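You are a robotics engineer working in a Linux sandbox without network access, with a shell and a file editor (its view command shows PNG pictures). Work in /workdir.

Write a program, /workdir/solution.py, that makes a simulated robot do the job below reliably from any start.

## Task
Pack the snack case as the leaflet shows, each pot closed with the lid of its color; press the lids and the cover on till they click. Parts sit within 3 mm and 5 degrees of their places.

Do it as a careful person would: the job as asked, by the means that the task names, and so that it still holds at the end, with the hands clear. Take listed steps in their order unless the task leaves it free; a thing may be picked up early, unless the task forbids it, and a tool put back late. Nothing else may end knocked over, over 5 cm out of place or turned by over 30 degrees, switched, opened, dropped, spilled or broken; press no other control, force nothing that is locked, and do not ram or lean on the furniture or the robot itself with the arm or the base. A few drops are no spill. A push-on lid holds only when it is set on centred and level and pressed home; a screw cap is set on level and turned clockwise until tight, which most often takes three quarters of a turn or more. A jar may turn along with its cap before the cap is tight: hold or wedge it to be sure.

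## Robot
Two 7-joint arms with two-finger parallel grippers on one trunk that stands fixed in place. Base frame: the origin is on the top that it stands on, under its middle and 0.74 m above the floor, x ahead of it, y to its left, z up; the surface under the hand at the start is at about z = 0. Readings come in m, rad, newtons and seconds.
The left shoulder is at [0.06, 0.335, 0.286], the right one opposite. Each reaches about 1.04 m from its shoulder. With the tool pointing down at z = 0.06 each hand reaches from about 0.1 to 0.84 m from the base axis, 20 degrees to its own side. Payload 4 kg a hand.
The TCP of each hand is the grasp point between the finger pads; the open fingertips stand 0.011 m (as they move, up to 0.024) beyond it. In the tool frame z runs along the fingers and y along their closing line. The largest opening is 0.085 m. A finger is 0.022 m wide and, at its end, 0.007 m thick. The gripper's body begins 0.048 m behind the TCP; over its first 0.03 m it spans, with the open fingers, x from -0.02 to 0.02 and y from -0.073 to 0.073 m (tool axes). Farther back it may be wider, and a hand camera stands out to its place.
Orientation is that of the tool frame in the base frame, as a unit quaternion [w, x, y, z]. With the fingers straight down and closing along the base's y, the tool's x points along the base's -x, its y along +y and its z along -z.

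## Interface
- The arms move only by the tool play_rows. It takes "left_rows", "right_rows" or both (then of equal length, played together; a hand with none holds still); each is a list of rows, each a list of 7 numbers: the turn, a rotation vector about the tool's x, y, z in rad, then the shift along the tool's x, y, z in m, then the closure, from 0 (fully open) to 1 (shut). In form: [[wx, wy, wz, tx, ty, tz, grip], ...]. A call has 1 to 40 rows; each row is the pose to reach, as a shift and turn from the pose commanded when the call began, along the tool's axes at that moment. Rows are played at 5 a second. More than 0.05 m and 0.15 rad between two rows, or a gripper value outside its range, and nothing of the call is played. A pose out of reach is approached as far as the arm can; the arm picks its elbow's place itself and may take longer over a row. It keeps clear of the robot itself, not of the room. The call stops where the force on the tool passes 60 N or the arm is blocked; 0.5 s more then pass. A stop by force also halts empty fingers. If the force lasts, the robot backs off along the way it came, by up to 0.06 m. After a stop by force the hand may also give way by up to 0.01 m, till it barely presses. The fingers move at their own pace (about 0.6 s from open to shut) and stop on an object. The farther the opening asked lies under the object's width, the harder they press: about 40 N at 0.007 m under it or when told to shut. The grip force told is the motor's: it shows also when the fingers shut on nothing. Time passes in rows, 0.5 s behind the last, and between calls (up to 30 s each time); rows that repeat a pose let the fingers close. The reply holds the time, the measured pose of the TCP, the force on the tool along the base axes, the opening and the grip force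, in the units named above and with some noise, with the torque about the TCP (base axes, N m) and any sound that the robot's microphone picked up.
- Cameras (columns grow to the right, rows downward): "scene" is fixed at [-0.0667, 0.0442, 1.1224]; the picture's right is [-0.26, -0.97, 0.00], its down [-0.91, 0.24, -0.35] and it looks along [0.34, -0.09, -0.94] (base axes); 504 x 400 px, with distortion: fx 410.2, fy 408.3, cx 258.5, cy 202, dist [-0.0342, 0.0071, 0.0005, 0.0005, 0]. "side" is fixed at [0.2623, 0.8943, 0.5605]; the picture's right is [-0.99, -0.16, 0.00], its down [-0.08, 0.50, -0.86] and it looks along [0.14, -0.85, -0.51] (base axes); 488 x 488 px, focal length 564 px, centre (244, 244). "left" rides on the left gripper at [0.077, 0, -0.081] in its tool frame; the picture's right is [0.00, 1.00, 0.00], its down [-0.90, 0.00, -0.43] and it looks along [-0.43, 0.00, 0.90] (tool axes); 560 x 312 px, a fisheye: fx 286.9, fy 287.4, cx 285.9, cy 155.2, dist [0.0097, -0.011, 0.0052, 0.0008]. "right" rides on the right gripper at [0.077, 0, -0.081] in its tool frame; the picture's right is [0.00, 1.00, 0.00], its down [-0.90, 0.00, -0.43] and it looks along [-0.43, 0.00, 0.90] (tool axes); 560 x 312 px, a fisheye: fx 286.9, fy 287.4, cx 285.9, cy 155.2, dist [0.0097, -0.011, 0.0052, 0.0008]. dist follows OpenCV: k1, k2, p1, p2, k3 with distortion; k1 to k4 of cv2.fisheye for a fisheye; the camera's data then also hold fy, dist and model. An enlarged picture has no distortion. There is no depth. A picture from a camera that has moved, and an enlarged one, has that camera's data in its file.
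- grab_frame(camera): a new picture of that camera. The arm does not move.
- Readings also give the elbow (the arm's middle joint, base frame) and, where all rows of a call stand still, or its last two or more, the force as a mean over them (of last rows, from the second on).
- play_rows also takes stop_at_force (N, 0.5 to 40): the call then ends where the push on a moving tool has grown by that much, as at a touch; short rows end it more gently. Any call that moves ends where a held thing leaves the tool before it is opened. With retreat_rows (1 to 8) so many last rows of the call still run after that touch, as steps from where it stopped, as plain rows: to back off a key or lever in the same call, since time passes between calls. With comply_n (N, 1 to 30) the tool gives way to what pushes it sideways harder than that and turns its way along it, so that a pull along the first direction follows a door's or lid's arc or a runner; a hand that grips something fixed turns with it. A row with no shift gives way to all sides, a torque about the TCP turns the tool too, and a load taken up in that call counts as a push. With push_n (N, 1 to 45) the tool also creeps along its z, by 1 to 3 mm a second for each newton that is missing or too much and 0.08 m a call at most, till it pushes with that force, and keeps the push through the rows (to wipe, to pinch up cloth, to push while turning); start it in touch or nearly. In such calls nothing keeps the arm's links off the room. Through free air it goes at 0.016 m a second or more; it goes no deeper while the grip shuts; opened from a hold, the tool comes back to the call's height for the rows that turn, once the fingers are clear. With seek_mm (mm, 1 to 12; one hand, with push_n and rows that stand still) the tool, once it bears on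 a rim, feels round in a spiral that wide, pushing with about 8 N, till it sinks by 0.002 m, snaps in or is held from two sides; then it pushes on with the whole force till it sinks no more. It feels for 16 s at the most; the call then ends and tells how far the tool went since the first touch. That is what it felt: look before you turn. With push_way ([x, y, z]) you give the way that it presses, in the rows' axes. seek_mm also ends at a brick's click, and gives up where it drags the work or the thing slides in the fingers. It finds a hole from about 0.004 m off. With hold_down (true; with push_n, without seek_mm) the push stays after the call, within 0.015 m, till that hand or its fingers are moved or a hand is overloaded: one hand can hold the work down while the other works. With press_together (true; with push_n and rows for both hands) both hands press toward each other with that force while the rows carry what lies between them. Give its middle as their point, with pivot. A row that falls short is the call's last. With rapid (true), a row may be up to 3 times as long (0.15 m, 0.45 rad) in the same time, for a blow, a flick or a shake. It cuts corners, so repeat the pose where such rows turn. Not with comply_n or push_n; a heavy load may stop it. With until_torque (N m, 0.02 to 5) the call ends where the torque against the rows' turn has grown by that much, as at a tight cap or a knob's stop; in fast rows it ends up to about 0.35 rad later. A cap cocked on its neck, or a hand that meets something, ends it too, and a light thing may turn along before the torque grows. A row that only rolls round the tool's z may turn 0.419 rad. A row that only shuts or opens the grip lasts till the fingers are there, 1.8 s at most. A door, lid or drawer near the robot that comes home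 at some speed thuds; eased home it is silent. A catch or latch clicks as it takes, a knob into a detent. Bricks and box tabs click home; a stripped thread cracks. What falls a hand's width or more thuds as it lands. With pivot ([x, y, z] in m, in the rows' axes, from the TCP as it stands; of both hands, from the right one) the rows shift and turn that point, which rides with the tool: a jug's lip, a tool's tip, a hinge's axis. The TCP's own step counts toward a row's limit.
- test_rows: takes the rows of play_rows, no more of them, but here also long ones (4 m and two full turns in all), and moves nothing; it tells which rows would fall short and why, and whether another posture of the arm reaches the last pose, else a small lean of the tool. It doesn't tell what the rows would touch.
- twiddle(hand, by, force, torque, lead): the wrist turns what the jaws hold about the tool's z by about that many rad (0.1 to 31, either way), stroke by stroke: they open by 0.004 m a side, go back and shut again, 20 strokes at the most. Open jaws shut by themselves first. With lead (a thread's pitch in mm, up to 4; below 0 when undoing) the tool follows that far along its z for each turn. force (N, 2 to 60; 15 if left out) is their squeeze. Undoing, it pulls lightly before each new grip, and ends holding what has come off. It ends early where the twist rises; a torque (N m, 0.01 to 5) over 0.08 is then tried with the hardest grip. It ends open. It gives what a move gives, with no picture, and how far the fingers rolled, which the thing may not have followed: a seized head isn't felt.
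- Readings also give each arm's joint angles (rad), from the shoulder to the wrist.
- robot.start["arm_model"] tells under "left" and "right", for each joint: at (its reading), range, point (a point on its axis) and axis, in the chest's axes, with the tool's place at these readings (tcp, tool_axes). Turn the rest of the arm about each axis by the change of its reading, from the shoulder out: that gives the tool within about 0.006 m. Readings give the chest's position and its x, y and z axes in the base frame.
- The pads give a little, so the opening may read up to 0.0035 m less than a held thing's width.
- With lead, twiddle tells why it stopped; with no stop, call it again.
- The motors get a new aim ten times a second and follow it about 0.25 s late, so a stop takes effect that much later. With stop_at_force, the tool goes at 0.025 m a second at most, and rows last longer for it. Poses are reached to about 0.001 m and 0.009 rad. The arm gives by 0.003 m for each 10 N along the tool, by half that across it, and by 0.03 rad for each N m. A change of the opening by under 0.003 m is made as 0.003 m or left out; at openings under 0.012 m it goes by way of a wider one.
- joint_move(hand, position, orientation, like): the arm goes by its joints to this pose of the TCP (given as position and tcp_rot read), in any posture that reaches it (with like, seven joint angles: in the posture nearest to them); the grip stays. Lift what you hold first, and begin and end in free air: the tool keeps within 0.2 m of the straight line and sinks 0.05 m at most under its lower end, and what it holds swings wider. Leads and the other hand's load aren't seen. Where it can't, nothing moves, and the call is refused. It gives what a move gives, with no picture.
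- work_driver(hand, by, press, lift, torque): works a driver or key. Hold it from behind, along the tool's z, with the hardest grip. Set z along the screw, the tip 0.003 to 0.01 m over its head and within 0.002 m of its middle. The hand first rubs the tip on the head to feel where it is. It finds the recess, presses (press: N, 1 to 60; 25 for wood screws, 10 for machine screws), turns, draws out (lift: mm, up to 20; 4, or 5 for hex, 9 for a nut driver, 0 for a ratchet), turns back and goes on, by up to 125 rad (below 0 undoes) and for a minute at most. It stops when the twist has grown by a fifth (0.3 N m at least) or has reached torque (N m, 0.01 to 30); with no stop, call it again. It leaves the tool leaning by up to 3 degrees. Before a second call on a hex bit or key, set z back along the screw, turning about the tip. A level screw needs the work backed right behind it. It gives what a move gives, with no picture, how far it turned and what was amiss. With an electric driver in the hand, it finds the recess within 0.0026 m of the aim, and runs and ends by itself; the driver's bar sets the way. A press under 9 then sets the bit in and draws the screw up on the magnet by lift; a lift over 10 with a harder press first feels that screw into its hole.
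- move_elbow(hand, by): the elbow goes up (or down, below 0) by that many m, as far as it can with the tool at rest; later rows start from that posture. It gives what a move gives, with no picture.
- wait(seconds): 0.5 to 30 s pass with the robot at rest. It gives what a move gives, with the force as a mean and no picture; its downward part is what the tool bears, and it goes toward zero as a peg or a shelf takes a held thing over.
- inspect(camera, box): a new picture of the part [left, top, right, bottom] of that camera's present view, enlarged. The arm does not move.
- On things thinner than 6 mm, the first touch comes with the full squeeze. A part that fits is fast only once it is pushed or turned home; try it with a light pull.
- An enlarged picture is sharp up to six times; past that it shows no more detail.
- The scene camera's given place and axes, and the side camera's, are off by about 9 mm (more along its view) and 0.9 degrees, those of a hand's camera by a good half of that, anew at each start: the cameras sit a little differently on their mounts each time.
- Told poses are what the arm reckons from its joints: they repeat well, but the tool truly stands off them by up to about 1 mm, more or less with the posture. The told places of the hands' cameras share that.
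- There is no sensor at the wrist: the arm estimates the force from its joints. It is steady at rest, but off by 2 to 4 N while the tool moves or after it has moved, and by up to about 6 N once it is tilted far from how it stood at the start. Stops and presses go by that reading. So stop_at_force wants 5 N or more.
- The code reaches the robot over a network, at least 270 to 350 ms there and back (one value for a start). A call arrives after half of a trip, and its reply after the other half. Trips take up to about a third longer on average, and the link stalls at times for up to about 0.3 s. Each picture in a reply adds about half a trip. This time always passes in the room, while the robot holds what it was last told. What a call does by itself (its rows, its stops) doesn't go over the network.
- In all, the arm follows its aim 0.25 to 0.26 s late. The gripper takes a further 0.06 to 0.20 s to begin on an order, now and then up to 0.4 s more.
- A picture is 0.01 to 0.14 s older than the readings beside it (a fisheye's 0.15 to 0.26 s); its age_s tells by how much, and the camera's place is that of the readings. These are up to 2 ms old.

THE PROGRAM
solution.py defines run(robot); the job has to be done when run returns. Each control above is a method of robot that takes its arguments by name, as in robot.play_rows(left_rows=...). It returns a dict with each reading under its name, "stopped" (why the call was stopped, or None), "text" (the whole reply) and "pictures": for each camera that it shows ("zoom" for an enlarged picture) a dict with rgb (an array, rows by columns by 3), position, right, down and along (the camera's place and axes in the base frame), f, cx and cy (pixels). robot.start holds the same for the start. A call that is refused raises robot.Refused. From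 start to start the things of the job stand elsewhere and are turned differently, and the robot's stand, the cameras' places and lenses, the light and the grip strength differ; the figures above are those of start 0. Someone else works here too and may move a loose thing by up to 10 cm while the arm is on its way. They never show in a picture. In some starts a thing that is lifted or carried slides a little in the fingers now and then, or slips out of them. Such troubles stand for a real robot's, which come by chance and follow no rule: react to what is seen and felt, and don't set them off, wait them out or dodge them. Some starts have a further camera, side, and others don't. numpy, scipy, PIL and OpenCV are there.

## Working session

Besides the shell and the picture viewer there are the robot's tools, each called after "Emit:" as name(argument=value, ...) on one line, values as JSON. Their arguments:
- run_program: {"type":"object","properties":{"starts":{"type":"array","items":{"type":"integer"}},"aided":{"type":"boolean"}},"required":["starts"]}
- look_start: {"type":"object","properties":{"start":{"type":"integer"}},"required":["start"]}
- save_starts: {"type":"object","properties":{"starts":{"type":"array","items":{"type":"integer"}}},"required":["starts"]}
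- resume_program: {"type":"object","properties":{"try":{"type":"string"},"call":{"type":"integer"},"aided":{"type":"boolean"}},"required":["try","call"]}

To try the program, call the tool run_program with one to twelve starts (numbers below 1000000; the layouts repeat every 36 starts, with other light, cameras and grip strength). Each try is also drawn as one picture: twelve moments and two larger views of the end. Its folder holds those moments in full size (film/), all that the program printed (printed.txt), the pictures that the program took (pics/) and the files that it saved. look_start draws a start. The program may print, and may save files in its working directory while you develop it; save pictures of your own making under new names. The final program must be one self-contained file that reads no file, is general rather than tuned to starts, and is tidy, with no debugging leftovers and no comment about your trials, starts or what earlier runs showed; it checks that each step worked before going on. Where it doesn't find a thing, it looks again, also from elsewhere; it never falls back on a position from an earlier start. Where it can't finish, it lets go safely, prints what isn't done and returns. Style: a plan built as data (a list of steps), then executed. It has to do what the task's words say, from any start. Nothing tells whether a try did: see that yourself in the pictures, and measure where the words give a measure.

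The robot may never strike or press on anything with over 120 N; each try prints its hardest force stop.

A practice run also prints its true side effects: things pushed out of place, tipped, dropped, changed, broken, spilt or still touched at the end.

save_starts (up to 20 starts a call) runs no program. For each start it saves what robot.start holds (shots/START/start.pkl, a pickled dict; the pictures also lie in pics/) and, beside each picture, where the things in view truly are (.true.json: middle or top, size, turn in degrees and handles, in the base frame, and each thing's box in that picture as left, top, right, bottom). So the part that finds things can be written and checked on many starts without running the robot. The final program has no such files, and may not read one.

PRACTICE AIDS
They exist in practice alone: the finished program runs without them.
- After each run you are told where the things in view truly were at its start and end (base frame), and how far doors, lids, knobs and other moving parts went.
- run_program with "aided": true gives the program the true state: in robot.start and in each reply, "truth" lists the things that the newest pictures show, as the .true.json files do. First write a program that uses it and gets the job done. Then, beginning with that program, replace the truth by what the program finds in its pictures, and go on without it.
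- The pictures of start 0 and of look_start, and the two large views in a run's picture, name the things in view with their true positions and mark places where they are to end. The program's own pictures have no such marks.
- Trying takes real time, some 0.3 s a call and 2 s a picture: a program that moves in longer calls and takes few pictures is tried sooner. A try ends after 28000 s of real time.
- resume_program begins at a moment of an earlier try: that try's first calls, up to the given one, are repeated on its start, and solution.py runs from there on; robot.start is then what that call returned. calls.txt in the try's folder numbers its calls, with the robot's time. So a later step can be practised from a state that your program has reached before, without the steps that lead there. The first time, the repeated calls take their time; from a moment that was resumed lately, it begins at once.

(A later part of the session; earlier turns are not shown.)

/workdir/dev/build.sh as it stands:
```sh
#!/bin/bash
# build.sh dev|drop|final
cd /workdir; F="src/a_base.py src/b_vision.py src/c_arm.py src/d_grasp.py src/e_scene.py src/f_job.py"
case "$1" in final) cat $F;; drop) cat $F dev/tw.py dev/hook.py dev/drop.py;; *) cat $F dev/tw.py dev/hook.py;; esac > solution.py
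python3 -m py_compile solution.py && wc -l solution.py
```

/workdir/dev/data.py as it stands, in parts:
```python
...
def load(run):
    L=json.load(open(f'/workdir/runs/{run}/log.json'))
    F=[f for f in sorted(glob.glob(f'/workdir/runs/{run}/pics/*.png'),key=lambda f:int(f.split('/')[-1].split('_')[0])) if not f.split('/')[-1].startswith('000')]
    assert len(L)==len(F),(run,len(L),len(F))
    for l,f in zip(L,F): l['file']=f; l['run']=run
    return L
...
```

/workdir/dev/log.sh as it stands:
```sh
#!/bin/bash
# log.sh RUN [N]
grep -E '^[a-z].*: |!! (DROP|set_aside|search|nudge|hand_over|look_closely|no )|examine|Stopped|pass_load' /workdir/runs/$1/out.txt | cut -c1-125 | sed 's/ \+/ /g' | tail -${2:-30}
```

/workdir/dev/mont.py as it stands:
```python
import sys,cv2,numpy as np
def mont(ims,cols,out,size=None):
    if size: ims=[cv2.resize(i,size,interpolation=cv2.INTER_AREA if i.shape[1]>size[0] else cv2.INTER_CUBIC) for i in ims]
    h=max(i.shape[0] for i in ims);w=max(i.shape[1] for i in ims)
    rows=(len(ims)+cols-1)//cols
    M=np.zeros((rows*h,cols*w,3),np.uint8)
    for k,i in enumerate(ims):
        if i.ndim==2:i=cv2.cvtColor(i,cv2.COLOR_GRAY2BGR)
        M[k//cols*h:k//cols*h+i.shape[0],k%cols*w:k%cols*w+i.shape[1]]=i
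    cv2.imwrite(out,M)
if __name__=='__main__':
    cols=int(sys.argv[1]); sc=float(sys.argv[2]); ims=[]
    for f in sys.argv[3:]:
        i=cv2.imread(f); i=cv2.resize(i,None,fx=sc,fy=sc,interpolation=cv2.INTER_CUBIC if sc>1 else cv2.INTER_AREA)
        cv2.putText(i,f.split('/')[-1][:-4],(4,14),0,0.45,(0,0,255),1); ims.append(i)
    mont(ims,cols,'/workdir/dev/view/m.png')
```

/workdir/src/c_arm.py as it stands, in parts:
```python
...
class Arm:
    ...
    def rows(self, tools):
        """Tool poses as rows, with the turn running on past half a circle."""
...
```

Emit:
run_program(starts=[109,111,112,113,114,115,116,117,118,119,120,121])

```text
start 109: the program ran to its end; ended at 1181 s after 538 calls; force stops 0; side effects: case crackers broken; picture: runs/035_start109/film.png
truly, at the start (base frame, m): snack case middle [0.361, -0.099, 0.028], turned -92.0 degrees; long divider middle [0.297, -0.404, 0.03], turned -90.0 degrees; short divider middle [0.257, -0.404, 0.03], turned -90.0 degrees; short divider middle [0.217, -0.403, 0.03], turned -90.0 degrees; red dip pot middle [0.36, 0.223, 0.023], turned -89.0 degrees; yellow dip pot middle [0.361, 0.138, 0.023], turned -89.0 degrees; blue dip pot middle [0.321, 0.299, 0.023], turned -6.0 degrees; raisin box middle [0.448, 0.194, 0.016], turned -113.0 degrees; mini cracker pack middle [0.45, 0.28, 0.02], turned 148.0 degrees; oat bite pack middle [0.171, 0.111, 0.01], turned 52.0 degrees; red dip pot lid middle [0.218, 0.032, 0.006], turned 152.0 degrees; yellow dip pot lid middle [0.269, 0.155, 0.011], turned 109.0 degrees; blue dip pot lid middle [0.225, -0.157, 0.006], turned -70.0 degrees; snack case cover middle [0.406, -0.404, 0.02], turned -90.0 degrees; leaflet middle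 [0.637, -0.084, 0.133], turned -88.0 degrees; white tray middle [0.36, 0.223, 0.006], turned -89.0 degrees
truly, at the end (base frame, m): snack case middle [0.361, -0.099, 0.028], turned -92.0 degrees; long divider middle [0.362, -0.099, 0.027], turned -93.0 degrees; short divider middle [0.363, -0.059, 0.027], turned -3.0 degrees; short divider middle [0.36, -0.139, 0.027], turned 177.0 degrees; red dip pot middle [0.404, -0.021, 0.024], turned 13.0 degrees; yellow dip pot middle [0.32, -0.097, 0.024], turned -17.0 degrees; blue dip pot middle [0.398, -0.181, 0.024], turned -53.0 degrees; raisin box middle [0.448, 0.194, 0.016], turned -113.0 degrees; mini cracker pack middle [0.449, 0.279, 0.02], turned 147.0 degrees; oat bite pack middle [0.318, -0.178, 0.016], turned -92.0 degrees; red dip pot lid middle [0.404, -0.021, 0.041], turned -105.0 degrees; yellow dip pot lid middle [0.32, -0.097, 0.041], turned 74.0 degrees; blue dip pot lid middle [0.398, -0.181, 0.041], turned -28.0 degrees; snack case cover middle [0.406, -0.404, 0.02], turned -90.0 degrees; white tray middle [0.342, -0.404, 0.012], turned -90.0 degrees
yellow lid: the yellow lid is not where it was
cracker pack: the cracker pack is not where it was
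cracker pack: the cracker pack is not where it was
cracker pack: the cracker pack is not where it was
cracker pack: the cracker pack is not where it was
cracker pack: the cracker pack is not where it was
cracker pack: the cracker pack is not where it was
cracker pack: the cracker pack is not where it was
cracker pack: the cracker pack is not where it was
cracker pack: the cracker pack is not where it was
cracker pack: the cracker pack is not where it was
cracker pack: the cracker pack is not where it was
cracker pack: the cracker pack is not where it was
Stopped: the cracker pack would not go into its place.
Not done: the cracker pack is not in its place.
Not done: the raisin box is not in its place.
Not done: the cover is not in its place.

start 111: the program ran to its end; ended at 740 s after 408 calls; force stops 0; side effects: none; picture: runs/035_start111/film.png
truly, at the start (base frame, m): snack case middle [0.355, -0.04, 0.028], turned -90.0 degrees; long divider middle [0.303, -0.33, 0.03], turned -87.0 degrees; short divider middle [0.263, -0.332, 0.03], turned -87.0 degrees; short divider middle [0.223, -0.334, 0.03], turned -87.0 degrees; red dip pot middle [0.365, 0.25, 0.023], turned -88.0 degrees; yellow dip pot middle [0.102, 0.139, 0.018], turned 2.0 degrees; blue dip pot middle [0.362, 0.335, 0.023], turned -88.0 degrees; raisin box middle [0.48, 0.206, 0.016], turned 101.0 degrees; mini cracker pack middle [0.23, -0.004, 0.015], turned 96.0 degrees; oat bite pack middle [0.483, 0.438, 0.01], turned 158.0 degrees; red dip pot lid middle [0.337, 0.438, 0.006], turned 22.0 degrees; yellow dip pot lid middle [0.254, 0.356, 0.011], turned -136.0 degrees; blue dip pot lid middle [0.335, 0.174, 0.011], turned 127.0 degrees; snack case cover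 middle [0.411, -0.323, 0.02], turned -87.0 degrees; leaflet middle [0.641, -0.079, 0.133], turned -91.0 degrees; white tray middle [0.365, 0.25, 0.006], turned -88.0 degrees
truly, at the end (base frame, m): snack case middle [0.355, -0.04, 0.028], turned -90.0 degrees; long divider middle [0.356, -0.04, 0.027], turned -90.0 degrees; short divider middle [0.356, -0.08, 0.027], turned -180.0 degrees; short divider middle [0.356, 0.0, 0.027], turned 0.0 degrees; red dip pot middle [0.396, 0.04, 0.024], turned 77.0 degrees; yellow dip pot middle [0.315, -0.041, 0.024], turned -42.0 degrees; blue dip pot middle [0.396, -0.12, 0.024], turned 108.0 degrees; raisin box middle [0.315, 0.041, 0.017], turned -90.0 degrees; mini cracker pack middle [0.395, -0.041, 0.021], turned -90.0 degrees; oat bite pack middle [0.314, -0.12, 0.016], turned -90.0 degrees; red dip pot lid middle [0.396, 0.04, 0.041], turned -9.0 degrees; yellow dip pot lid middle [0.315, -0.041, 0.041], turned -121.0 degrees; blue dip pot lid middle [0.396, -0.12, 0.041], turned -53.0 degrees; snack case cover middle [0.355, -0.04, 0.063], turned -90.0 degrees; white tray middle [0.347, -0.327, 0.012], turned -87.0 degrees

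start 112: the program ran to its end; ended at 826 s after 443 calls; force stops 0; side effects: none; picture: runs/035_start112/film.png
truly, at the start (base frame, m): snack case middle [0.377, -0.141, 0.028], turned -88.0 degrees; long divider middle [0.313, -0.427, 0.03], turned -92.0 degrees; short divider middle [0.273, -0.425, 0.03], turned -92.0 degrees; short divider middle [0.233, -0.424, 0.03], turned -92.0 degrees; red dip pot middle [0.345, 0.155, 0.023], turned -90.0 degrees; yellow dip pot middle [0.237, -0.065, 0.018], turned 43.0 degrees; blue dip pot middle [0.308, 0.063, 0.023], turned 80.0 degrees; raisin box middle [0.433, 0.07, 0.016], turned -85.0 degrees; mini cracker pack middle [0.513, 0.125, 0.015], turned 12.0 degrees; oat bite pack middle [0.285, 0.365, 0.01], turned -24.0 degrees; red dip pot lid middle [0.556, 0.227, 0.006], turned 85.0 degrees; yellow dip pot lid middle [0.237, 0.216, 0.011], turned -78.0 degrees; blue dip pot lid middle [0.13, 0.072, 0.006], turned -162.0 degrees; snack case cover middle [0.422, -0.43, 0.02], turned -92.0 degrees; leaflet middle [0.643, -0.178, 0.133], turned -88.0 degrees; white tray middle [0.358, -0.428, 0.012], turned -92.0 degrees
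truly, at the end (base frame, m): snack case middle [0.377, -0.141, 0.028], turned -88.0 degrees; long divider middle [0.377, -0.141, 0.027], turned -88.0 degrees; short divider middle [0.378, -0.181, 0.027], turned 2.0 degrees; short divider middle [0.376, -0.101, 0.027], turned 2.0 degrees; red dip pot middle [0.415, -0.059, 0.024], turned -58.0 degrees; yellow dip pot middle [0.336, -0.142, 0.024], turned 0.0 degrees; blue dip pot middle [0.419, -0.221, 0.024], turned 142.0 degrees; raisin box middle [0.335, -0.062, 0.017], turned -88.0 degrees; mini cracker pack middle [0.417, -0.139, 0.021], turned -88.0 degrees; oat bite pack middle [0.339, -0.224, 0.016], turned -88.0 degrees; red dip pot lid middle [0.415, -0.059, 0.041], turned 178.0 degrees; yellow dip pot lid middle [0.336, -0.142, 0.041], turned -31.0 degrees; blue dip pot lid middle [0.419, -0.221, 0.041], turned -25.0 degrees; snack case cover middle [0.377, -0.141, 0.063], turned -88.0 degrees; white tray middle [0.358, -0.428, 0.012], turned -92.0 degrees
cracker pack: the cracker pack is not where it was

start 113: the program ran to its end; ended at 974 s after 525 calls; force stops 0; side effects: none; picture: runs/035_start113/film.png
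truly, at the start (base frame, m): snack case middle [0.334, 0.006, 0.028], turned -95.0 degrees; long divider middle [0.3, -0.299, 0.03], turned -93.0 degrees; short divider middle [0.26, -0.297, 0.03], turned -93.0 degrees; short divider middle [0.22, -0.295, 0.03], turned -93.0 degrees; red dip pot middle [0.345, 0.305, 0.023], turned -90.0 degrees; yellow dip pot middle [0.616, 0.274, 0.018], turned 58.0 degrees; blue dip pot middle [0.251, 0.321, 0.023], turned 95.0 degrees; raisin box middle [0.53, 0.249, 0.011], turned -8.0 degrees; mini cracker pack middle [0.449, 0.406, 0.02], turned -136.0 degrees; oat bite pack middle [0.365, 0.199, 0.015], turned -81.0 degrees; red dip pot lid middle [0.16, 0.275, 0.006], turned -106.0 degrees; yellow dip pot lid middle [0.087, 0.105, 0.006], turned 23.0 degrees; blue dip pot lid middle [0.17, 0.11, 0.006], turned -12.0 degrees; snack case cover middle [0.409, -0.304, 0.02], turned -93.0 degrees; leaflet middle [0.638, -0.002, 0.133], turned -88.0 degrees; white tray middle [0.345, 0.305, 0.006], turned -90.0 degrees
truly, at the end (base frame, m): snack case middle [0.335, 0.006, 0.028], turned -95.0 degrees; long divider middle [0.335, 0.006, 0.027], turned -95.0 degrees; short divider middle [0.33, -0.034, 0.027], turned -5.0 degrees; short divider middle [0.338, 0.045, 0.027], turned -5.0 degrees; red dip pot middle [0.382, 0.082, 0.024], turned -64.0 degrees; yellow dip pot middle [0.294, 0.008, 0.024], turned -124.0 degrees; blue dip pot middle [0.367, -0.078, 0.024], turned 142.0 degrees; raisin box middle [0.301, 0.09, 0.017], turned -95.0 degrees; mini cracker pack middle [0.375, 0.002, 0.021], turned -95.0 degrees; oat bite pack middle [0.287, -0.071, 0.016], turned -95.0 degrees; red dip pot lid middle [0.382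, 0.082, 0.041], turned -170.0 degrees; yellow dip pot lid middle [0.294, 0.008, 0.041], turned 118.0 degrees; blue dip pot lid middle [0.367, -0.078, 0.041], turned 179.0 degrees; snack case cover middle [0.335, 0.006, 0.063], turned -95.0 degrees; white tray middle [0.346, -0.301, 0.012], turned -93.0 degrees
blue pot: it has slipped out
blue pot: the right arm was held up on its way

start 114: the program ran to its end; ended at 794 s after 438 calls; force stops 0; side effects: none; picture: runs/035_start114/film.png
truly, at the start (base frame, m): snack case middle [0.348, -0.017, 0.028], turned -91.0 degrees; long divider middle [0.306, -0.305, 0.03], turned -88.0 degrees; short divider middle [0.266, -0.306, 0.03], turned -88.0 degrees; short divider middle [0.226, -0.307, 0.03], turned -88.0 degrees; red dip pot middle [0.346, 0.302, 0.023], turned -90.0 degrees; yellow dip pot middle [0.145, 0.231, 0.018], turned 178.0 degrees; blue dip pot middle [0.346, 0.387, 0.023], turned -90.0 degrees; raisin box middle [0.573, 0.291, 0.011], turned 112.0 degrees; mini cracker pack middle [0.068, 0.223, 0.015], turned 70.0 degrees; oat bite pack middle [0.46, 0.517, 0.01], turned -137.0 degrees; red dip pot lid middle [0.142, 0.427, 0.006], turned 2.0 degrees; yellow dip pot lid middle [0.446, 0.379, 0.011], turned -33.0 degrees; blue dip pot lid middle [0.147, -0.095, 0.006], turned -53.0 degrees; snack case cover middle [0.415, -0.302, 0.02], turned -88.0 degrees; leaflet middle [0.635, 0.01, 0.133], turned -90.0 degrees; white tray middle [0.346, 0.302, 0.006], turned -90.0 degrees
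truly, at the end (base frame, m): snack case middle [0.348, -0.018, 0.028], turned -92.0 degrees; long divider middle [0.348, -0.019, 0.027], turned -92.0 degrees; short divider middle [0.347, -0.059, 0.027], turned 178.0 degrees; short divider middle [0.35, 0.021, 0.027], turned -2.0 degrees; red dip pot middle [0.39, 0.063, 0.024], turned -61.0 degrees; yellow dip pot middle [0.308, -0.017, 0.024], turned -139.0 degrees; blue dip pot middle [0.386, -0.098, 0.024], turned 89.0 degrees; raisin box middle [0.31, 0.064, 0.017], turned -92.0 degrees; mini cracker pack middle [0.39, -0.017, 0.021], turned -91.0 degrees; oat bite pack middle [0.306, -0.097, 0.016], turned -92.0 degrees; red dip pot lid middle [0.39, 0.063, 0.041], turned -179.0 degrees; yellow dip pot lid middle [0.308, -0.017, 0.041], turned 10.0 degrees; blue dip pot lid middle [0.386, -0.098, 0.041], turned 170.0 degrees; snack case cover middle [0.348, -0.018, 0.063], turned -92.0 degrees; white tray middle [0.351, -0.304, 0.012], turned -88.0 degrees

start 115: the program ran to its end; ended at 902 s after 482 calls; force stops 0; side effects: none; picture: runs/035_start115/film.png
truly, at the start (base frame, m): snack case middle [0.362, -0.08, 0.028], turned -89.0 degrees; long divider middle [0.297, -0.387, 0.03], turned -86.0 degrees; short divider middle [0.257, -0.39, 0.03], turned -86.0 degrees; short divider middle [0.217, -0.393, 0.03], turned -86.0 degrees; red dip pot middle [0.345, 0.205, 0.023], turned -90.0 degrees; yellow dip pot middle [0.433, 0.138, 0.023], turned -114.0 degrees; blue dip pot middle [0.368, 0.297, 0.023], turned -117.0 degrees; raisin box middle [0.489, 0.005, 0.011], turned -107.0 degrees; mini cracker pack middle [0.588, 0.165, 0.015], turned 94.0 degrees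; oat bite pack middle [0.526, 0.395, 0.01], turned -162.0 degrees; red dip pot lid middle [0.048, 0.141, 0.006], turned -160.0 degrees; yellow dip pot lid middle [0.179, -0.066, 0.006], turned -74.0 degrees; blue dip pot lid middle [0.263, 0.197, 0.011], turned 131.0 degrees; snack case cover middle [0.405, -0.379, 0.02], turned -86.0 degrees; leaflet middle [0.637, -0.113, 0.133], turned -89.0 degrees; white tray middle [0.345, 0.205, 0.006], turned -90.0 degrees
truly, at the end (base frame, m): snack case middle [0.362, -0.08, 0.028], turned -89.0 degrees; long divider middle [0.362, -0.08, 0.027], turned -89.0 degrees; short divider middle [0.362, -0.04, 0.027], turned 1.0 degrees; short divider middle [0.363, -0.12, 0.027], turned 1.0 degrees; red dip pot middle [0.401, 0.001, 0.024], turned -134.0 degrees; yellow dip pot middle [0.323, -0.081, 0.024], turned -159.0 degrees; blue dip pot middle [0.404, -0.159, 0.024], turned 94.0 degrees; raisin box middle [0.32, 0.0, 0.017], turned -89.0 degrees; mini cracker pack middle [0.403, -0.08, 0.021], turned -89.0 degrees; oat bite pack middle [0.322, -0.162, 0.016], turned -89.0 degrees; red dip pot lid middle [0.401, 0.001, 0.041], turned 126.0 degrees; yellow dip pot lid middle [0.323, -0.081, 0.041], turned 17.0 degrees; blue dip pot lid middle [0.404, -0.159, 0.041], turned 87.0 degrees; snack case cover middle [0.362, -0.08, 0.063], turned -89.0 degrees; white tray middle [0.342, -0.384, 0.012], turned -86.0 degrees
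yellow lid: the yellow lid is not where it was

start 116: the program ran to its end; ended at 746 s after 418 calls; force stops 0; side effects: none; picture: runs/035_start116/film.png
truly, at the start (base frame, m): snack case middle [0.324, -0.007, 0.028], turned -96.0 degrees; long divider middle [0.248, -0.306, 0.03], turned -96.0 degrees; short divider middle [0.208, -0.302, 0.03], turned -96.0 degrees; short divider middle [0.169, -0.298, 0.03], turned -96.0 degrees; red dip pot middle [0.295, 0.305, 0.023], turned -90.0 degrees; yellow dip pot middle [0.123, -0.053, 0.018], turned -63.0 degrees; blue dip pot middle [0.206, 0.346, 0.023], turned 36.0 degrees; raisin box middle [0.498, 0.325, 0.011], turned -72.0 degrees; mini cracker pack middle [-0.048, 0.108, 0.015], turned -164.0 degrees; oat bite pack middle [0.576, 0.268, 0.01], turned -115.0 degrees; red dip pot lid middle [0.49, 0.433, 0.006], turned -72.0 degrees; yellow dip pot lid middle [0.164, 0.091, 0.006], turned 152.0 degrees; blue dip pot lid middle [0.199, 0.249, 0.011], turned -97.0 degrees; snack case cover middle [0.357, -0.318, 0.02], turned -96.0 degrees; leaflet middle [0.593, -0.018, 0.133], turned -89.0 degrees; white tray middle [0.295, 0.305, 0.006], turned -90.0 degrees
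truly, at the end (base frame, m): snack case middle [0.324, -0.007, 0.028], turned -96.0 degrees; long divider middle [0.324, -0.007, 0.027], turned -96.0 degrees; short divider middle [0.321, -0.047, 0.027], turned -6.0 degrees; short divider middle [0.328, 0.034, 0.027], turned 174.0 degrees; red dip pot middle [0.373, 0.069, 0.024], turned -111.0 degrees; yellow dip pot middle [0.284, -0.003, 0.024], turned -24.0 degrees; blue dip pot middle [0.356, -0.091, 0.024], turned -165.0 degrees; raisin box middle [0.292, 0.077, 0.017], turned -96.0 degrees; mini cracker pack middle [0.364, -0.011, 0.021], turned -96.0 degrees; oat bite pack middle [0.275, -0.083, 0.016], turned -96.0 degrees; red dip pot lid middle [0.373, 0.069, 0.041], turned -108.0 degrees; yellow dip pot lid middle [0.284, -0.003, 0.041], turned 86.0 degrees; blue dip pot lid middle [0.356, -0.091, 0.041], turned -149.0 degrees; snack case cover middle [0.324, -0.007, 0.063], turned -96.0 degrees; white tray middle [0.293, -0.311, 0.012], turned -96.0 degrees

start 117: the program ran to its end; ended at 739 s after 421 calls; force stops 0; side effects: none; picture: runs/035_start117/film.png
truly, at the start (base frame, m): snack case middle [0.343, 0.011, 0.028], turned -90.0 degrees; long divider middle [0.308, -0.29, 0.03], turned -87.0 degrees; short divider middle [0.268, -0.292, 0.03], turned -87.0 degrees; short divider middle [0.228, -0.294, 0.03], turned -87.0 degrees; red dip pot middle [0.345, 0.305, 0.023], turned -90.0 degrees; yellow dip pot middle [0.376, 0.398, 0.023], turned -170.0 degrees; blue dip pot middle [0.502, 0.504, 0.018], turned -146.0 degrees; raisin box middle [0.181, 0.084, 0.011], turned -18.0 degrees; mini cracker pack middle [0.132, 0.179, 0.015], turned 82.0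 degrees; oat bite pack middle [0.374, 0.502, 0.01], turned -53.0 degrees; red dip pot lid middle [0.541, 0.393, 0.006], turned 77.0 degrees; yellow dip pot lid middle [0.26, 0.305, 0.011], turned 90.0 degrees; blue dip pot lid middle [0.169, 0.293, 0.006], turned 53.0 degrees; snack case cover middle [0.417, -0.284, 0.02], turned -87.0 degrees; leaflet middle [0.64, 0.012, 0.133], turned -90.0 degrees; white tray middle [0.345, 0.305, 0.006], turned -90.0 degrees
truly, at the end (base frame, m): snack case middle [0.343, 0.011, 0.028], turned -90.0 degrees; long divider middle [0.342, 0.011, 0.027], turned -90.0 degrees; short divider middle [0.342, -0.029, 0.027], turned 0.0 degrees; short divider middle [0.342, 0.05, 0.027], turned 0.0 degrees; red dip pot middle [0.382, 0.091, 0.024], turned -58.0 degrees; yellow dip pot middle [0.3, 0.011, 0.024], turned -95.0 degrees; blue dip pot middle [0.383, -0.07, 0.024], turned 169.0 degrees; raisin box middle [0.302, 0.091, 0.017], turned -91.0 degrees; mini cracker pack middle [0.383, 0.01, 0.021], turned -91.0 degrees; oat bite pack middle [0.301, -0.07, 0.016], turned -90.0 degrees; red dip pot lid middle [0.382, 0.091, 0.041], turned 92.0 degrees; yellow dip pot lid middle [0.3, 0.011, 0.041], turned 120.0 degrees; blue dip pot lid middle [0.383, -0.07, 0.041], turned -7.0 degrees; snack case cover middle [0.343, 0.011, 0.063], turned -90.0 degrees; white tray middle [0.353, -0.287, 0.012], turned -87.0 degrees

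start 118: the program ran to its end; ended at 779 s after 438 calls; force stops 0; side effects: none; picture: runs/035_start118/film.png
truly, at the start (base frame, m): snack case middle [0.361, -0.093, 0.028], turned -85.0 degrees; long divider middle [0.293, -0.385, 0.03], turned -89.0 degrees; short divider middle [0.253, -0.386, 0.03], turned -89.0 degrees; short divider middle [0.213, -0.387, 0.03], turned -89.0 degrees; red dip pot middle [0.345, 0.205, 0.023], turned -90.0 degrees; yellow dip pot middle [0.131, 0.145, 0.018], turned 129.0 degrees; blue dip pot middle [0.321, 0.282, 0.023], turned 162.0 degrees; raisin box middle [0.432, 0.287, 0.016], turned 176.0 degrees; mini cracker pack middle [0.295, 0.42, 0.015], turned -165.0 degrees; oat bite pack middle [0.201, -0.073, 0.01], turned 137.0 degrees; red dip pot lid middle [0.612, 0.288, 0.006], turned -25.0 degrees; yellow dip pot lid middle [0.137, 0.052, 0.006], turned 68.0 degrees; blue dip pot lid middle [0.234, 0.241, 0.011], turned 139.0 degrees; snack case cover middle [0.402, -0.383, 0.02], turned -89.0 degrees; white tray middle [0.345, 0.205, 0.006], turned -90.0 degrees; leaflet middle [0.634, -0.056, 0.133], turned -92.0 degrees
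truly, at the end (base frame, m): snack case middle [0.361, -0.093, 0.028], turned -85.0 degrees; long divider middle [0.362, -0.093, 0.027], turned -85.0 degrees; short divider middle [0.358, -0.053, 0.027], turned 5.0 degrees; short divider middle [0.365, -0.133, 0.027], turned -175.0 degrees; red dip pot middle [0.395, -0.009, 0.024], turned -55.0 degrees; yellow dip pot middle [0.322, -0.096, 0.024], turned -76.0 degrees; blue dip pot middle [0.409, -0.169, 0.024], turned 122.0 degrees; raisin box middle [0.313, -0.016, 0.017], turned -85.0 degrees; mini cracker pack middle [0.402, -0.089, 0.021], turned -85.0 degrees; oat bite pack middle [0.328, -0.176, 0.016], turned -85.0 degrees; red dip pot lid middle [0.395, -0.009, 0.041], turned -50.0 degrees; yellow dip pot lid middle [0.322, -0.096, 0.041], turned -47.0 degrees; blue dip pot lid middle [0.409, -0.169, 0.041], turned 8.0 degrees; snack case cover middle [0.361, -0.093, 0.063], turned -85.0 degrees; white tray middle [0.338, -0.385, 0.012], turned -89.0 degrees
yellow pot: the yellow pot is not where it was

start 119: the program ran to its end; ended at 975 s after 521 calls; force stops 0; side effects: none; picture: runs/035_start119/film.png
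truly, at the start (base frame, m): snack case middle [0.331, -0.046, 0.028], turned -100.0 degrees; long divider middle [0.315, -0.357, 0.03], turned -89.0 degrees; short divider middle [0.275, -0.358, 0.03], turned -89.0 degrees; short divider middle [0.235, -0.359, 0.03], turned -89.0 degrees; red dip pot middle [0.345, 0.255, 0.023], turned -90.0 degrees; yellow dip pot middle [0.162, -0.112, 0.018], turned 142.0 degrees; blue dip pot middle [0.251, 0.255, 0.023], turned 92.0 degrees; raisin box middle [0.145, 0.244, 0.011], turned 57.0 degrees; mini cracker pack middle [0.305, 0.169, 0.02], turned 14.0 degrees; oat bite pack middle [0.246, 0.459, 0.01], turned -46.0 degrees; red dip pot lid middle [0.178, 0.016, 0.006], turned -96.0 degrees; yellow dip pot lid middle [0.578, 0.326, 0.006], turned -25.0 degrees; blue dip pot lid middle [0.264, 0.351, 0.011], turned -67.0 degrees; snack case cover middle [0.424, -0.355, 0.02], turned -89.0 degrees; leaflet middle [0.636, -0.024, 0.133], turned -90.0 degrees; white tray middle [0.345, 0.255, 0.006], turned -90.0 degrees
truly, at the end (base frame, m): snack case middle [0.331, -0.046, 0.028], turned -100.0 degrees; long divider middle [0.33, -0.046, 0.027], turned -100.0 degrees; short divider middle [0.323, -0.085, 0.027], turned 170.0 degrees; short divider middle [0.337, -0.006, 0.027], turned -10.0 degrees; red dip pot middle [0.384, 0.025, 0.024], turned -116.0 degrees; yellow dip pot middle [0.291, -0.038, 0.024], turned 87.0 degrees; blue dip pot middle [0.355, -0.133, 0.024], turned 36.0 degrees; raisin box middle [0.305, 0.041, 0.017], turned -101.0 degrees; mini cracker pack middle [0.37, -0.052, 0.021], turned -100.0 degrees; oat bite pack middle [0.276, -0.116, 0.016], turned -100.0 degrees; red dip pot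 lid middle [0.384, 0.025, 0.041], turned -103.0 degrees; yellow dip pot lid middle [0.291, -0.038, 0.041], turned -95.0 degrees; blue dip pot lid middle [0.355, -0.133, 0.041], turned -3.0 degrees; snack case cover middle [0.331, -0.046, 0.063], turned -100.0 degrees; white tray middle [0.359, -0.356, 0.012], turned -89.0 degrees
long divider: it has slipped out
long divider: the left arm was held up on its way
raisin box: the raisin box is not where it was

start 120: the program ran to its end; ended at 881 s after 487 calls; force stops 0; side effects: none; picture: runs/035_start120/film.png
truly, at the start (base frame, m): snack case middle [0.373, -0.086, 0.028], turned -93.0 degrees; long divider middle [0.298, -0.387, 0.03], turned -88.0 degrees; short divider middle [0.258, -0.389, 0.03], turned -88.0 degrees; short divider middle [0.218, -0.39, 0.03], turned -88.0 degrees; red dip pot middle [0.349, 0.199, 0.023], turned -89.0 degrees; yellow dip pot middle [0.221, -0.12, 0.018], turned -36.0 degrees; blue dip pot middle [0.351, 0.403, 0.018], turned -92.0 degrees; raisin box middle [0.284, 0.1, 0.016], turned 72.0 degrees; mini cracker pack middle [0.387, 0.114, 0.02], turned 17.0 degrees; oat bite pack middle [0.376, 0.284, 0.015], turned -5.0 degrees; red dip pot lid middle [0.436, 0.198, 0.011], turned 0.0 degrees; yellow dip pot lid middle [0.455, 0.278, 0.011], turned -90.0 degrees; blue dip pot lid middle [0.138, -0.018, 0.006], turned 67.0 degrees; snack case cover middle [0.407, -0.384, 0.02], turned -88.0 degrees; leaflet middle [0.635, -0.104, 0.133], turned -92.0 degrees; white tray middle [0.349, 0.199, 0.006], turned -89.0 degrees
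truly, at the end (base frame, m): snack case middle [0.374, -0.086, 0.028], turned -93.0 degrees; long divider middle [0.374, -0.086, 0.027], turned -93.0 degrees; short divider middle [0.376, -0.045, 0.027], turned -3.0 degrees; short divider middle [0.372, -0.127, 0.027], turned 177.0 degrees; red dip pot middle [0.418, -0.008, 0.024], turned -62.0 degrees; yellow dip pot middle [0.334, -0.084, 0.024], turned -9.0 degrees; blue dip pot middle [0.409, -0.167, 0.024], turned -30.0 degrees; raisin box middle [0.338, -0.002, 0.017], turned -93.0 degrees; mini cracker pack middle [0.414, -0.087, 0.021], turned -92.0 degrees; oat bite pack middle [0.329, -0.165, 0.016], turned -93.0 degrees; red dip pot lid middle [0.418, -0.008, 0.041], turned 36.0 degrees; yellow dip pot lid middle [0.334, -0.084, 0.041], turned 132.0 degrees; blue dip pot lid middle [0.409, -0.167, 0.041], turned 86.0 degrees; snack case cover middle [0.374, -0.086, 0.063], turned -93.0 degrees; white tray middle [0.343, -0.386, 0.012], turned -88.0 degrees
first short divider: it has slipped out
blue pot: it has slipped out

start 121: the program ran to its end; ended at 757 s after 423 calls; force stops 0; side effects: none; picture: runs/035_start121/film.png
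truly, at the start (base frame, m): snack case middle [0.355, -0.09, 0.028], turned -90.0 degrees; long divider middle [0.309, -0.407, 0.03], turned -93.0 degrees; short divider middle [0.269, -0.404, 0.03], turned -93.0 degrees; short divider middle [0.229, -0.402, 0.03], turned -93.0 degrees; red dip pot middle [0.345, 0.205, 0.023], turned -90.0 degrees; yellow dip pot middle [0.141, 0.156, 0.018], turned -171.0 degrees; blue dip pot middle [0.561, 0.209, 0.018], turned -168.0 degrees; raisin box middle [0.274, 0.221, 0.016], turned 141.0 degrees; mini cracker pack middle [0.495, 0.014, 0.015], turned -120.0 degrees; oat bite pack middle [0.486, 0.378, 0.01], turned 72.0 degrees; red dip pot lid middle [0.297, 0.419, 0.006], turned 122.0 degrees; yellow dip pot lid middle [0.423, 0.261, 0.011], turned -170.0 degrees; blue dip pot lid middle [0.135, -0.05, 0.006], turned 51.0 degrees; snack case cover middle [0.418, -0.413, 0.02], turned -93.0 degrees; white tray middle [0.345, 0.205, 0.006], turned -90.0 degrees; leaflet middle [0.641, -0.11, 0.133], turned -91.0 degrees
truly, at the end (base frame, m): snack case middle [0.355, -0.09, 0.028], turned -90.0 degrees; long divider middle [0.355, -0.09, 0.027], turned -90.0 degrees; short divider middle [0.355, -0.13, 0.027], turned 0.0 degrees; short divider middle [0.355, -0.05, 0.027], turned -180.0 degrees; red dip pot middle [0.395, -0.01, 0.024], turned -45.0 degrees; yellow dip pot middle [0.314, -0.091, 0.024], turned -21.0 degrees; blue dip pot middle [0.396, -0.171, 0.024], turned -93.0 degrees; raisin box middle [0.315, -0.008, 0.017], turned -90.0 degrees; mini cracker pack middle [0.395, -0.092, 0.021], turned -91.0 degrees; oat bite pack middle [0.314, -0.171, 0.016], turned -90.0 degrees; red dip pot lid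 middle [0.395, -0.01, 0.041], turned -163.0 degrees; yellow dip pot lid middle [0.314, -0.091, 0.041], turned 160.0 degrees; blue dip pot lid middle [0.396, -0.171, 0.041], turned 171.0 degrees; snack case cover middle [0.355, -0.09, 0.063], turned -90.0 degrees; white tray middle [0.354, -0.409, 0.012], turned -93.0 degrees
```

```bash
cd /workdir; ls runs/035_start109 runs/035_start109/pics | head -20; wc -l runs/035_start109/calls.txt; sed -n 1,5p runs/035_start109/calls.txt | cut -c1-300; grep -n -i 'left the\|stopped' runs/035_start109/calls.txt | cut -c1-200 | head -20
```

```text
runs/035_start109:
calls.txt
film
film.png
pics
printed.txt
solution.py

runs/035_start109/pics:
000_left.json
000_left.png
000_right.json
000_right.png
000_scene.json
000_scene.png
000_side.json
000_side.png
008_left.json
008_left.png
011_left.json
538 runs/035_start109/calls.txt
1 0.2 s test_rows
2 0.6 s test_rows
3 9.1 s play_rows
4 9.4 s test_rows
5 17.9 s play_rows
```

```bash
cd /workdir; cp solution.py dev/final_035.py; dev/build.sh dev
```

```text
2280 solution.py
```

Emit:
run_program(starts=[109,112], aided=true)

```text
start 109: the program ran to its end; ended at 943 s after 517 calls; force stops 0; side effects: none; picture: runs/036_start109/film.png
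truly, at the start (base frame, m): snack case middle [0.361, -0.099, 0.028], turned -92.0 degrees; long divider middle [0.297, -0.404, 0.03], turned -90.0 degrees; short divider middle [0.257, -0.404, 0.03], turned -90.0 degrees; short divider middle [0.217, -0.403, 0.03], turned -90.0 degrees; red dip pot middle [0.36, 0.223, 0.023], turned -89.0 degrees; yellow dip pot middle [0.361, 0.138, 0.023], turned -89.0 degrees; blue dip pot middle [0.321, 0.299, 0.023], turned -6.0 degrees; raisin box middle [0.448, 0.194, 0.016], turned -113.0 degrees; mini cracker pack middle [0.45, 0.28, 0.02], turned 148.0 degrees; oat bite pack middle [0.171, 0.111, 0.01], turned 52.0 degrees; red dip pot lid middle [0.218, 0.032, 0.006], turned 152.0 degrees; yellow dip pot lid middle [0.269, 0.155, 0.011], turned 109.0 degrees; blue dip pot lid middle [0.225, -0.157, 0.006], turned -70.0 degrees; snack case cover middle [0.406, -0.404, 0.02], turned -90.0 degrees; leaflet middle [0.637, -0.084, 0.133], turned -88.0 degrees; white tray middle [0.36, 0.223, 0.006], turned -89.0 degrees
truly, at the end (base frame, m): snack case middle [0.361, -0.1, 0.028], turned -92.0 degrees; long divider middle [0.361, -0.1, 0.027], turned -93.0 degrees; short divider middle [0.359, -0.139, 0.027], turned -3.0 degrees; short divider middle [0.364, -0.059, 0.027], turned -3.0 degrees; red dip pot middle [0.404, -0.021, 0.024], turned -105.0 degrees; yellow dip pot middle [0.32, -0.097, 0.024], turned 43.0 degrees; blue dip pot middle [0.397, -0.182, 0.024], turned -144.0 degrees; raisin box middle [0.325, -0.018, 0.017], turned -93.0 degrees; mini cracker pack middle [0.402, -0.101, 0.021], turned -92.0 degrees; oat bite pack middle [0.317, -0.179, 0.016], turned -93.0 degrees; red dip pot lid middle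 [0.404, -0.021, 0.041], turned 165.0 degrees; yellow dip pot lid middle [0.32, -0.097, 0.041], turned -104.0 degrees; blue dip pot lid middle [0.397, -0.182, 0.041], turned -29.0 degrees; snack case cover middle [0.361, -0.1, 0.063], turned -92.0 degrees; white tray middle [0.343, -0.404, 0.012], turned -90.0 degrees
 real 1067

start 112: the program ran to its end; ended at 812 s after 436 calls; force stops 0; side effects: none; picture: runs/036_start112/film.png
truly, at the start (base frame, m): snack case middle [0.377, -0.141, 0.028], turned -88.0 degrees; long divider middle [0.313, -0.427, 0.03], turned -92.0 degrees; short divider middle [0.273, -0.425, 0.03], turned -92.0 degrees; short divider middle [0.233, -0.424, 0.03], turned -92.0 degrees; red dip pot middle [0.345, 0.155, 0.023], turned -90.0 degrees; yellow dip pot middle [0.237, -0.065, 0.018], turned 43.0 degrees; blue dip pot middle [0.308, 0.063, 0.023], turned 80.0 degrees; raisin box middle [0.433, 0.07, 0.016], turned -85.0 degrees; mini cracker pack middle [0.513, 0.125, 0.015], turned 12.0 degrees; oat bite pack middle [0.285, 0.365, 0.01], turned -24.0 degrees; red dip pot lid middle [0.556, 0.227, 0.006], turned 85.0 degrees; yellow dip pot lid middle [0.237, 0.216, 0.011], turned -78.0 degrees; blue dip pot lid middle [0.13, 0.072, 0.006], turned -162.0 degrees; snack case cover middle [0.422, -0.43, 0.02], turned -92.0 degrees; leaflet middle [0.643, -0.178, 0.133], turned -88.0 degrees; white tray middle [0.358, -0.428, 0.012], turned -92.0 degrees
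truly, at the end (base frame, m): snack case middle [0.377, -0.141, 0.028], turned -89.0 degrees; long divider middle [0.377, -0.141, 0.027], turned -89.0 degrees; short divider middle [0.378, -0.182, 0.027], turned -179.0 degrees; short divider middle [0.376, -0.101, 0.027], turned 1.0 degrees; red dip pot middle [0.415, -0.06, 0.024], turned 17.0 degrees; yellow dip pot middle [0.335, -0.143, 0.024], turned -1.0 degrees; blue dip pot middle [0.42, -0.22, 0.024], turned -39.0 degrees; raisin box middle [0.334, -0.062, 0.017], turned -89.0 degrees; mini cracker pack middle [0.417, -0.14, 0.021], turned -88.0 degrees; oat bite pack middle [0.339, -0.223, 0.016], turned -89.0 degrees; red dip pot lid middle [0.415, -0.06, 0.041], turned 177.0 degrees; yellow dip pot lid middle [0.335, -0.143, 0.041], turned -31.0 degrees; blue dip pot lid middle [0.42, -0.22, 0.041], turned 64.0 degrees; snack case cover middle [0.377, -0.141, 0.063], turned -88.0 degrees; white tray middle [0.357, -0.428, 0.012], turned -92.0 degrees
 real 907
```

```bash
cd /workdir/dev; for r in 036_start109 036_start112; do ./log.sh $r; n=$(grep -m1 '== cracker' ../runs/$r/out.txt | sed 's/^\[\([0-9]*\)\].*/\1/'); python3 - <<E
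import pickle
L=pickle.load(open('/workdir/runs/$r/rec.pkl','rb'))
for i in range($n,$n+26):
    n,k,r=L[i]
    if n=='play_rows':
        h='left' if 'left_rows' in k else 'right'; rows=k[h+'_rows']
        print(i,h[0],len(rows),round((1-rows[-1][6])*85,1),r[h+'_grip_width'],r[h+'_gripper_force'],r[h+'_position'],r[h+'_wrist_force'],(r['stopped'] or '')[:60])
E
done; ls ../runs/035_start109/pics | grep png | tr '\n' ' ' | cut -c600-1800
```

```text
second short divider: something is in its way
second short divider: something is in its way
second short divider: something is in its way
[141] 262s !! set_aside
 [158] examine !! second short divider True [ 0.372 0.52 -0.001] e(1.6,0.2,-1.1,-0.2) tilt 0/0 
 [190] has_settled !! no 1.4 48.0 
red pot: the red pot is not where it was
 [290] examine !! red pot True [0.393 0.292 0.005] e(-0.1,0.6,-0.0,0.0) tilt 0/0 
cracker pack: something is in its way
424 r 14 34.0 0.0344 0.1 [0.2697, -0.5696, 0.2499] [-0.3, 1.5, 3.2] 
426 l 14 50.0 0.0504 0.1 [0.4496, 0.2808, 0.1162] [0.4, -1.7, -2.6] 
428 l 8 50.0 0.0504 0.0 [0.4491, 0.2807, 0.0404] [-0.3, 0.7, -0.1] 
430 l 2 42.0 0.0424 0.1 [0.4491, 0.2807, 0.0404] [-0.3, 0.6, 0.0] 
431 l 2 38.4 0.0403 5.7 [0.4492, 0.2807, 0.0406] [-0.6, 0.6, 0.7] 
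432 l 4 38.4 0.0403 5.8 [0.4494, 0.28, 0.1098] [-1.5, 1.3, -3.4] 
434 l 22 38.4 0.0403 6.6 [0.4027, -0.1014, 0.1089] [3.0, 3.3, -3.1] 
436 l 14 38.4 0.0403 6.0 [0.4017, -0.1017, 0.0781] [1.7, 1.1, -3.3] stopped in row 8 (left hand): the force on the tool changed 
437 l 3 38.4 0.0403 5.7 [0.4023, -0.102, 0.1207] [1.1, -0.7, -2.6] 
439 l 5 38.4 0.0403 6.1 [0.4021, -0.1011, 0.1092] [0.7, -0.9, -0.9] 
441 l 14 38.4 0.0403 6.1 [0.4017, -0.1013, 0.0475] [-0.2, 0.3, -0.6] 
442 l 2 38.4 0.0403 6.1 [0.4016, -0.1013, 0.0474] [0.4, 0.7, -1.5] 
443 l 2 38.4 0.0403 5.9 [0.4021, -0.1011, 0.0473] [1.4, -0.2, -1.2] 
444 l 2 38.4 0.0403 5.4 [0.4021, -0.1012, 0.0474] [1.3, -0.3, -1.2] 
445 l 3 38.4 0.0403 6.0 [0.4022, -0.1018, 0.0417] [0.5, -0.2, 1.3] 
cracker pack: the cracker pack is not where it was
 [337] examine !! cracker pack True [0.513 0.124 0. ] e(0.3,-0.9,0.0,-0.7) tilt 0/0 
319 r 16 85.0 0.0851 0.1 [0.2696, -0.57, 0.2491] [-1.3, -0.1, -1.2] 
321 l 17 50.0 0.0497 0.0 [0.511, 0.1242, 0.111] [0.8, -1.0, 0.4] 
323 l 8 50.0 0.0497 0.0 [0.5127, 0.1244, 0.0352] [1.5, -1.8, 2.0] 
325 l 2 42.0 0.042 0.7 [0.5127, 0.1242, 0.0359] [1.6, -1.8, 2.1] 
326 l 2 38.4 0.0388 0.9 [0.5128, 0.1242, 0.0364] [-0.6, -0.7, 1.8] 
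327 l 2 50.0 0.05 0.1 [0.5127, 0.1242, 0.0362] [-0.7, -0.6, 1.4] 
328 l 4 50.0 0.05 0.0 [0.5131, 0.1249, 0.1111] [0.8, -0.8, -1.3] 
330 l 16 85.0 0.0851 0.0 [0.5116, 0.1276, 0.1439] [0.8, -1.7, -0.7] 
333 l 33 85.0 0.0851 0.1 [0.5123, 0.1211, 0.1437] [-0.2, -0.4, 0.7] 
336 l 19 85.0 0.0851 0.0 [0.5176, 0.1248, 0.1439] [0.2, -1.3, 0.2] 
340 l 20 85.0 0.0851 0.0 [0.249, 0.6797, 0.2496] [0.1, -1.6, 0.1] 
t.png 188_right.png 195_right.png 201_right.png 208_right.png 211_right.png 214_right.png 220_right.png 227_right.png 233_right.png 240_left.png 242_left.png 247_left.png 252_left.png 255_left.png 257_left.png 260_left.png 268_left.png 275_right.png 277_right.png 285_left.png 288_left.png 291_left.png 296_left.png 299_left.png 302_left.png 309_right.png 311_right.png 316_right.png 321_right.png 323_right.png 326_right.png 335_right.png 338_right.png 340_right.png 345_right.png 349_zoom.png 354_right.png 356_right.png 359_right.png 367_right.png 374_right.png 376_right.png 382_right.png 385_zoom.png 392_right.png 398_right.png 404_left.png 406_left.png 414_left.png 417_left.png 420_left.png 424_left.png 426_left.png 433_left.png 436_left.png 439_left.png 443_left.png 445_left.png 452_left.png 455_left.png 458_left.png 462_left.png 466_left.png 469_left.png 472_left.png 475_left.png 479_left.png 483_left.png 486_left.png 489_left.png 493_left.png 496_left.png 499_left.png 502_left.png 506_left.png 510_left.png 513_left.png 516_left.png 518_left.png 522_left.png 525_left.png 528_left.png 531_left.png 534_left.png 538_left.png 541_left.png 544_left.png 547_left.png 549_left.png 556_left
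```

```bash
cd /workdir/dev; python3 - <<E
import pickle
L=pickle.load(open('/workdir/runs/036_start112/rec.pkl','rb'))
for i in range(341,356):
    n,k,r=L[i]
    if n=='play_rows':
        h='left' if 'left_rows' in k else 'right'; rows=k[h+'_rows']
        print(i,h[0],len(rows),round((1-rows[-1][6])*85,1),r[h+'_grip_width'],r[h+'_gripper_force'],r[h+'_position'],r[h+'_wrist_force'],(r['stopped'] or '')[:60])
E
python3 - <<E
import cv2,sys
from mont import mont
ims=[]
for n in (404,406,414,417,420,424,426,433):
    im=cv2.imread(f'/workdir/runs/035_start109/pics/{n}_left.png')[60:290,190:420]; im=cv2.resize(im,None,fx=1.3,fy=1.3,interpolation=cv2.INTER_CUBIC); cv2.putText(im,str(n),(4,14),0,0.5,(0,0,255),1); ims.append(im)
mont(ims,4,'/workdir/dev/view/m.png')
E
```

```text
342 r 40 50.0 0.0504 0.0 [0.5129, 0.1243, 0.1516] [-2.4, -0.2, -0.7] 
343 r 3 50.0 0.0504 0.0 [0.5131, 0.1239, 0.1092] [-0.7, 0.5, 0.3] 
345 r 8 50.0 0.0504 0.0 [0.5132, 0.1236, 0.0349] [-0.9, 0.5, -0.3] 
347 r 2 42.0 0.0423 0.1 [0.5132, 0.1237, 0.0352] [-1.1, 0.5, -0.4] 
348 r 2 38.4 0.0392 2.8 [0.5132, 0.1238, 0.0354] [-1.2, 0.5, 0.1] 
349 r 4 38.4 0.0392 2.5 [0.5133, 0.1233, 0.1096] [-0.9, -0.5, -1.4] 
351 r 19 38.4 0.0392 2.9 [0.4181, -0.1414, 0.1084] [-1.6, 1.0, -0.6] 
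353 r 14 38.4 0.0392 2.7 [0.4168, -0.1392, 0.0467] [-0.8, -0.3, -0.8] 
354 r 2 38.4 0.0392 3.1 [0.4183, -0.1392, 0.0469] [-1.0, 0.3, -0.5] 
355 r 2 38.4 0.0392 3.3 [0.4171, -0.1394, 0.0466] [-0.8, -0.5, -0.7] 
```

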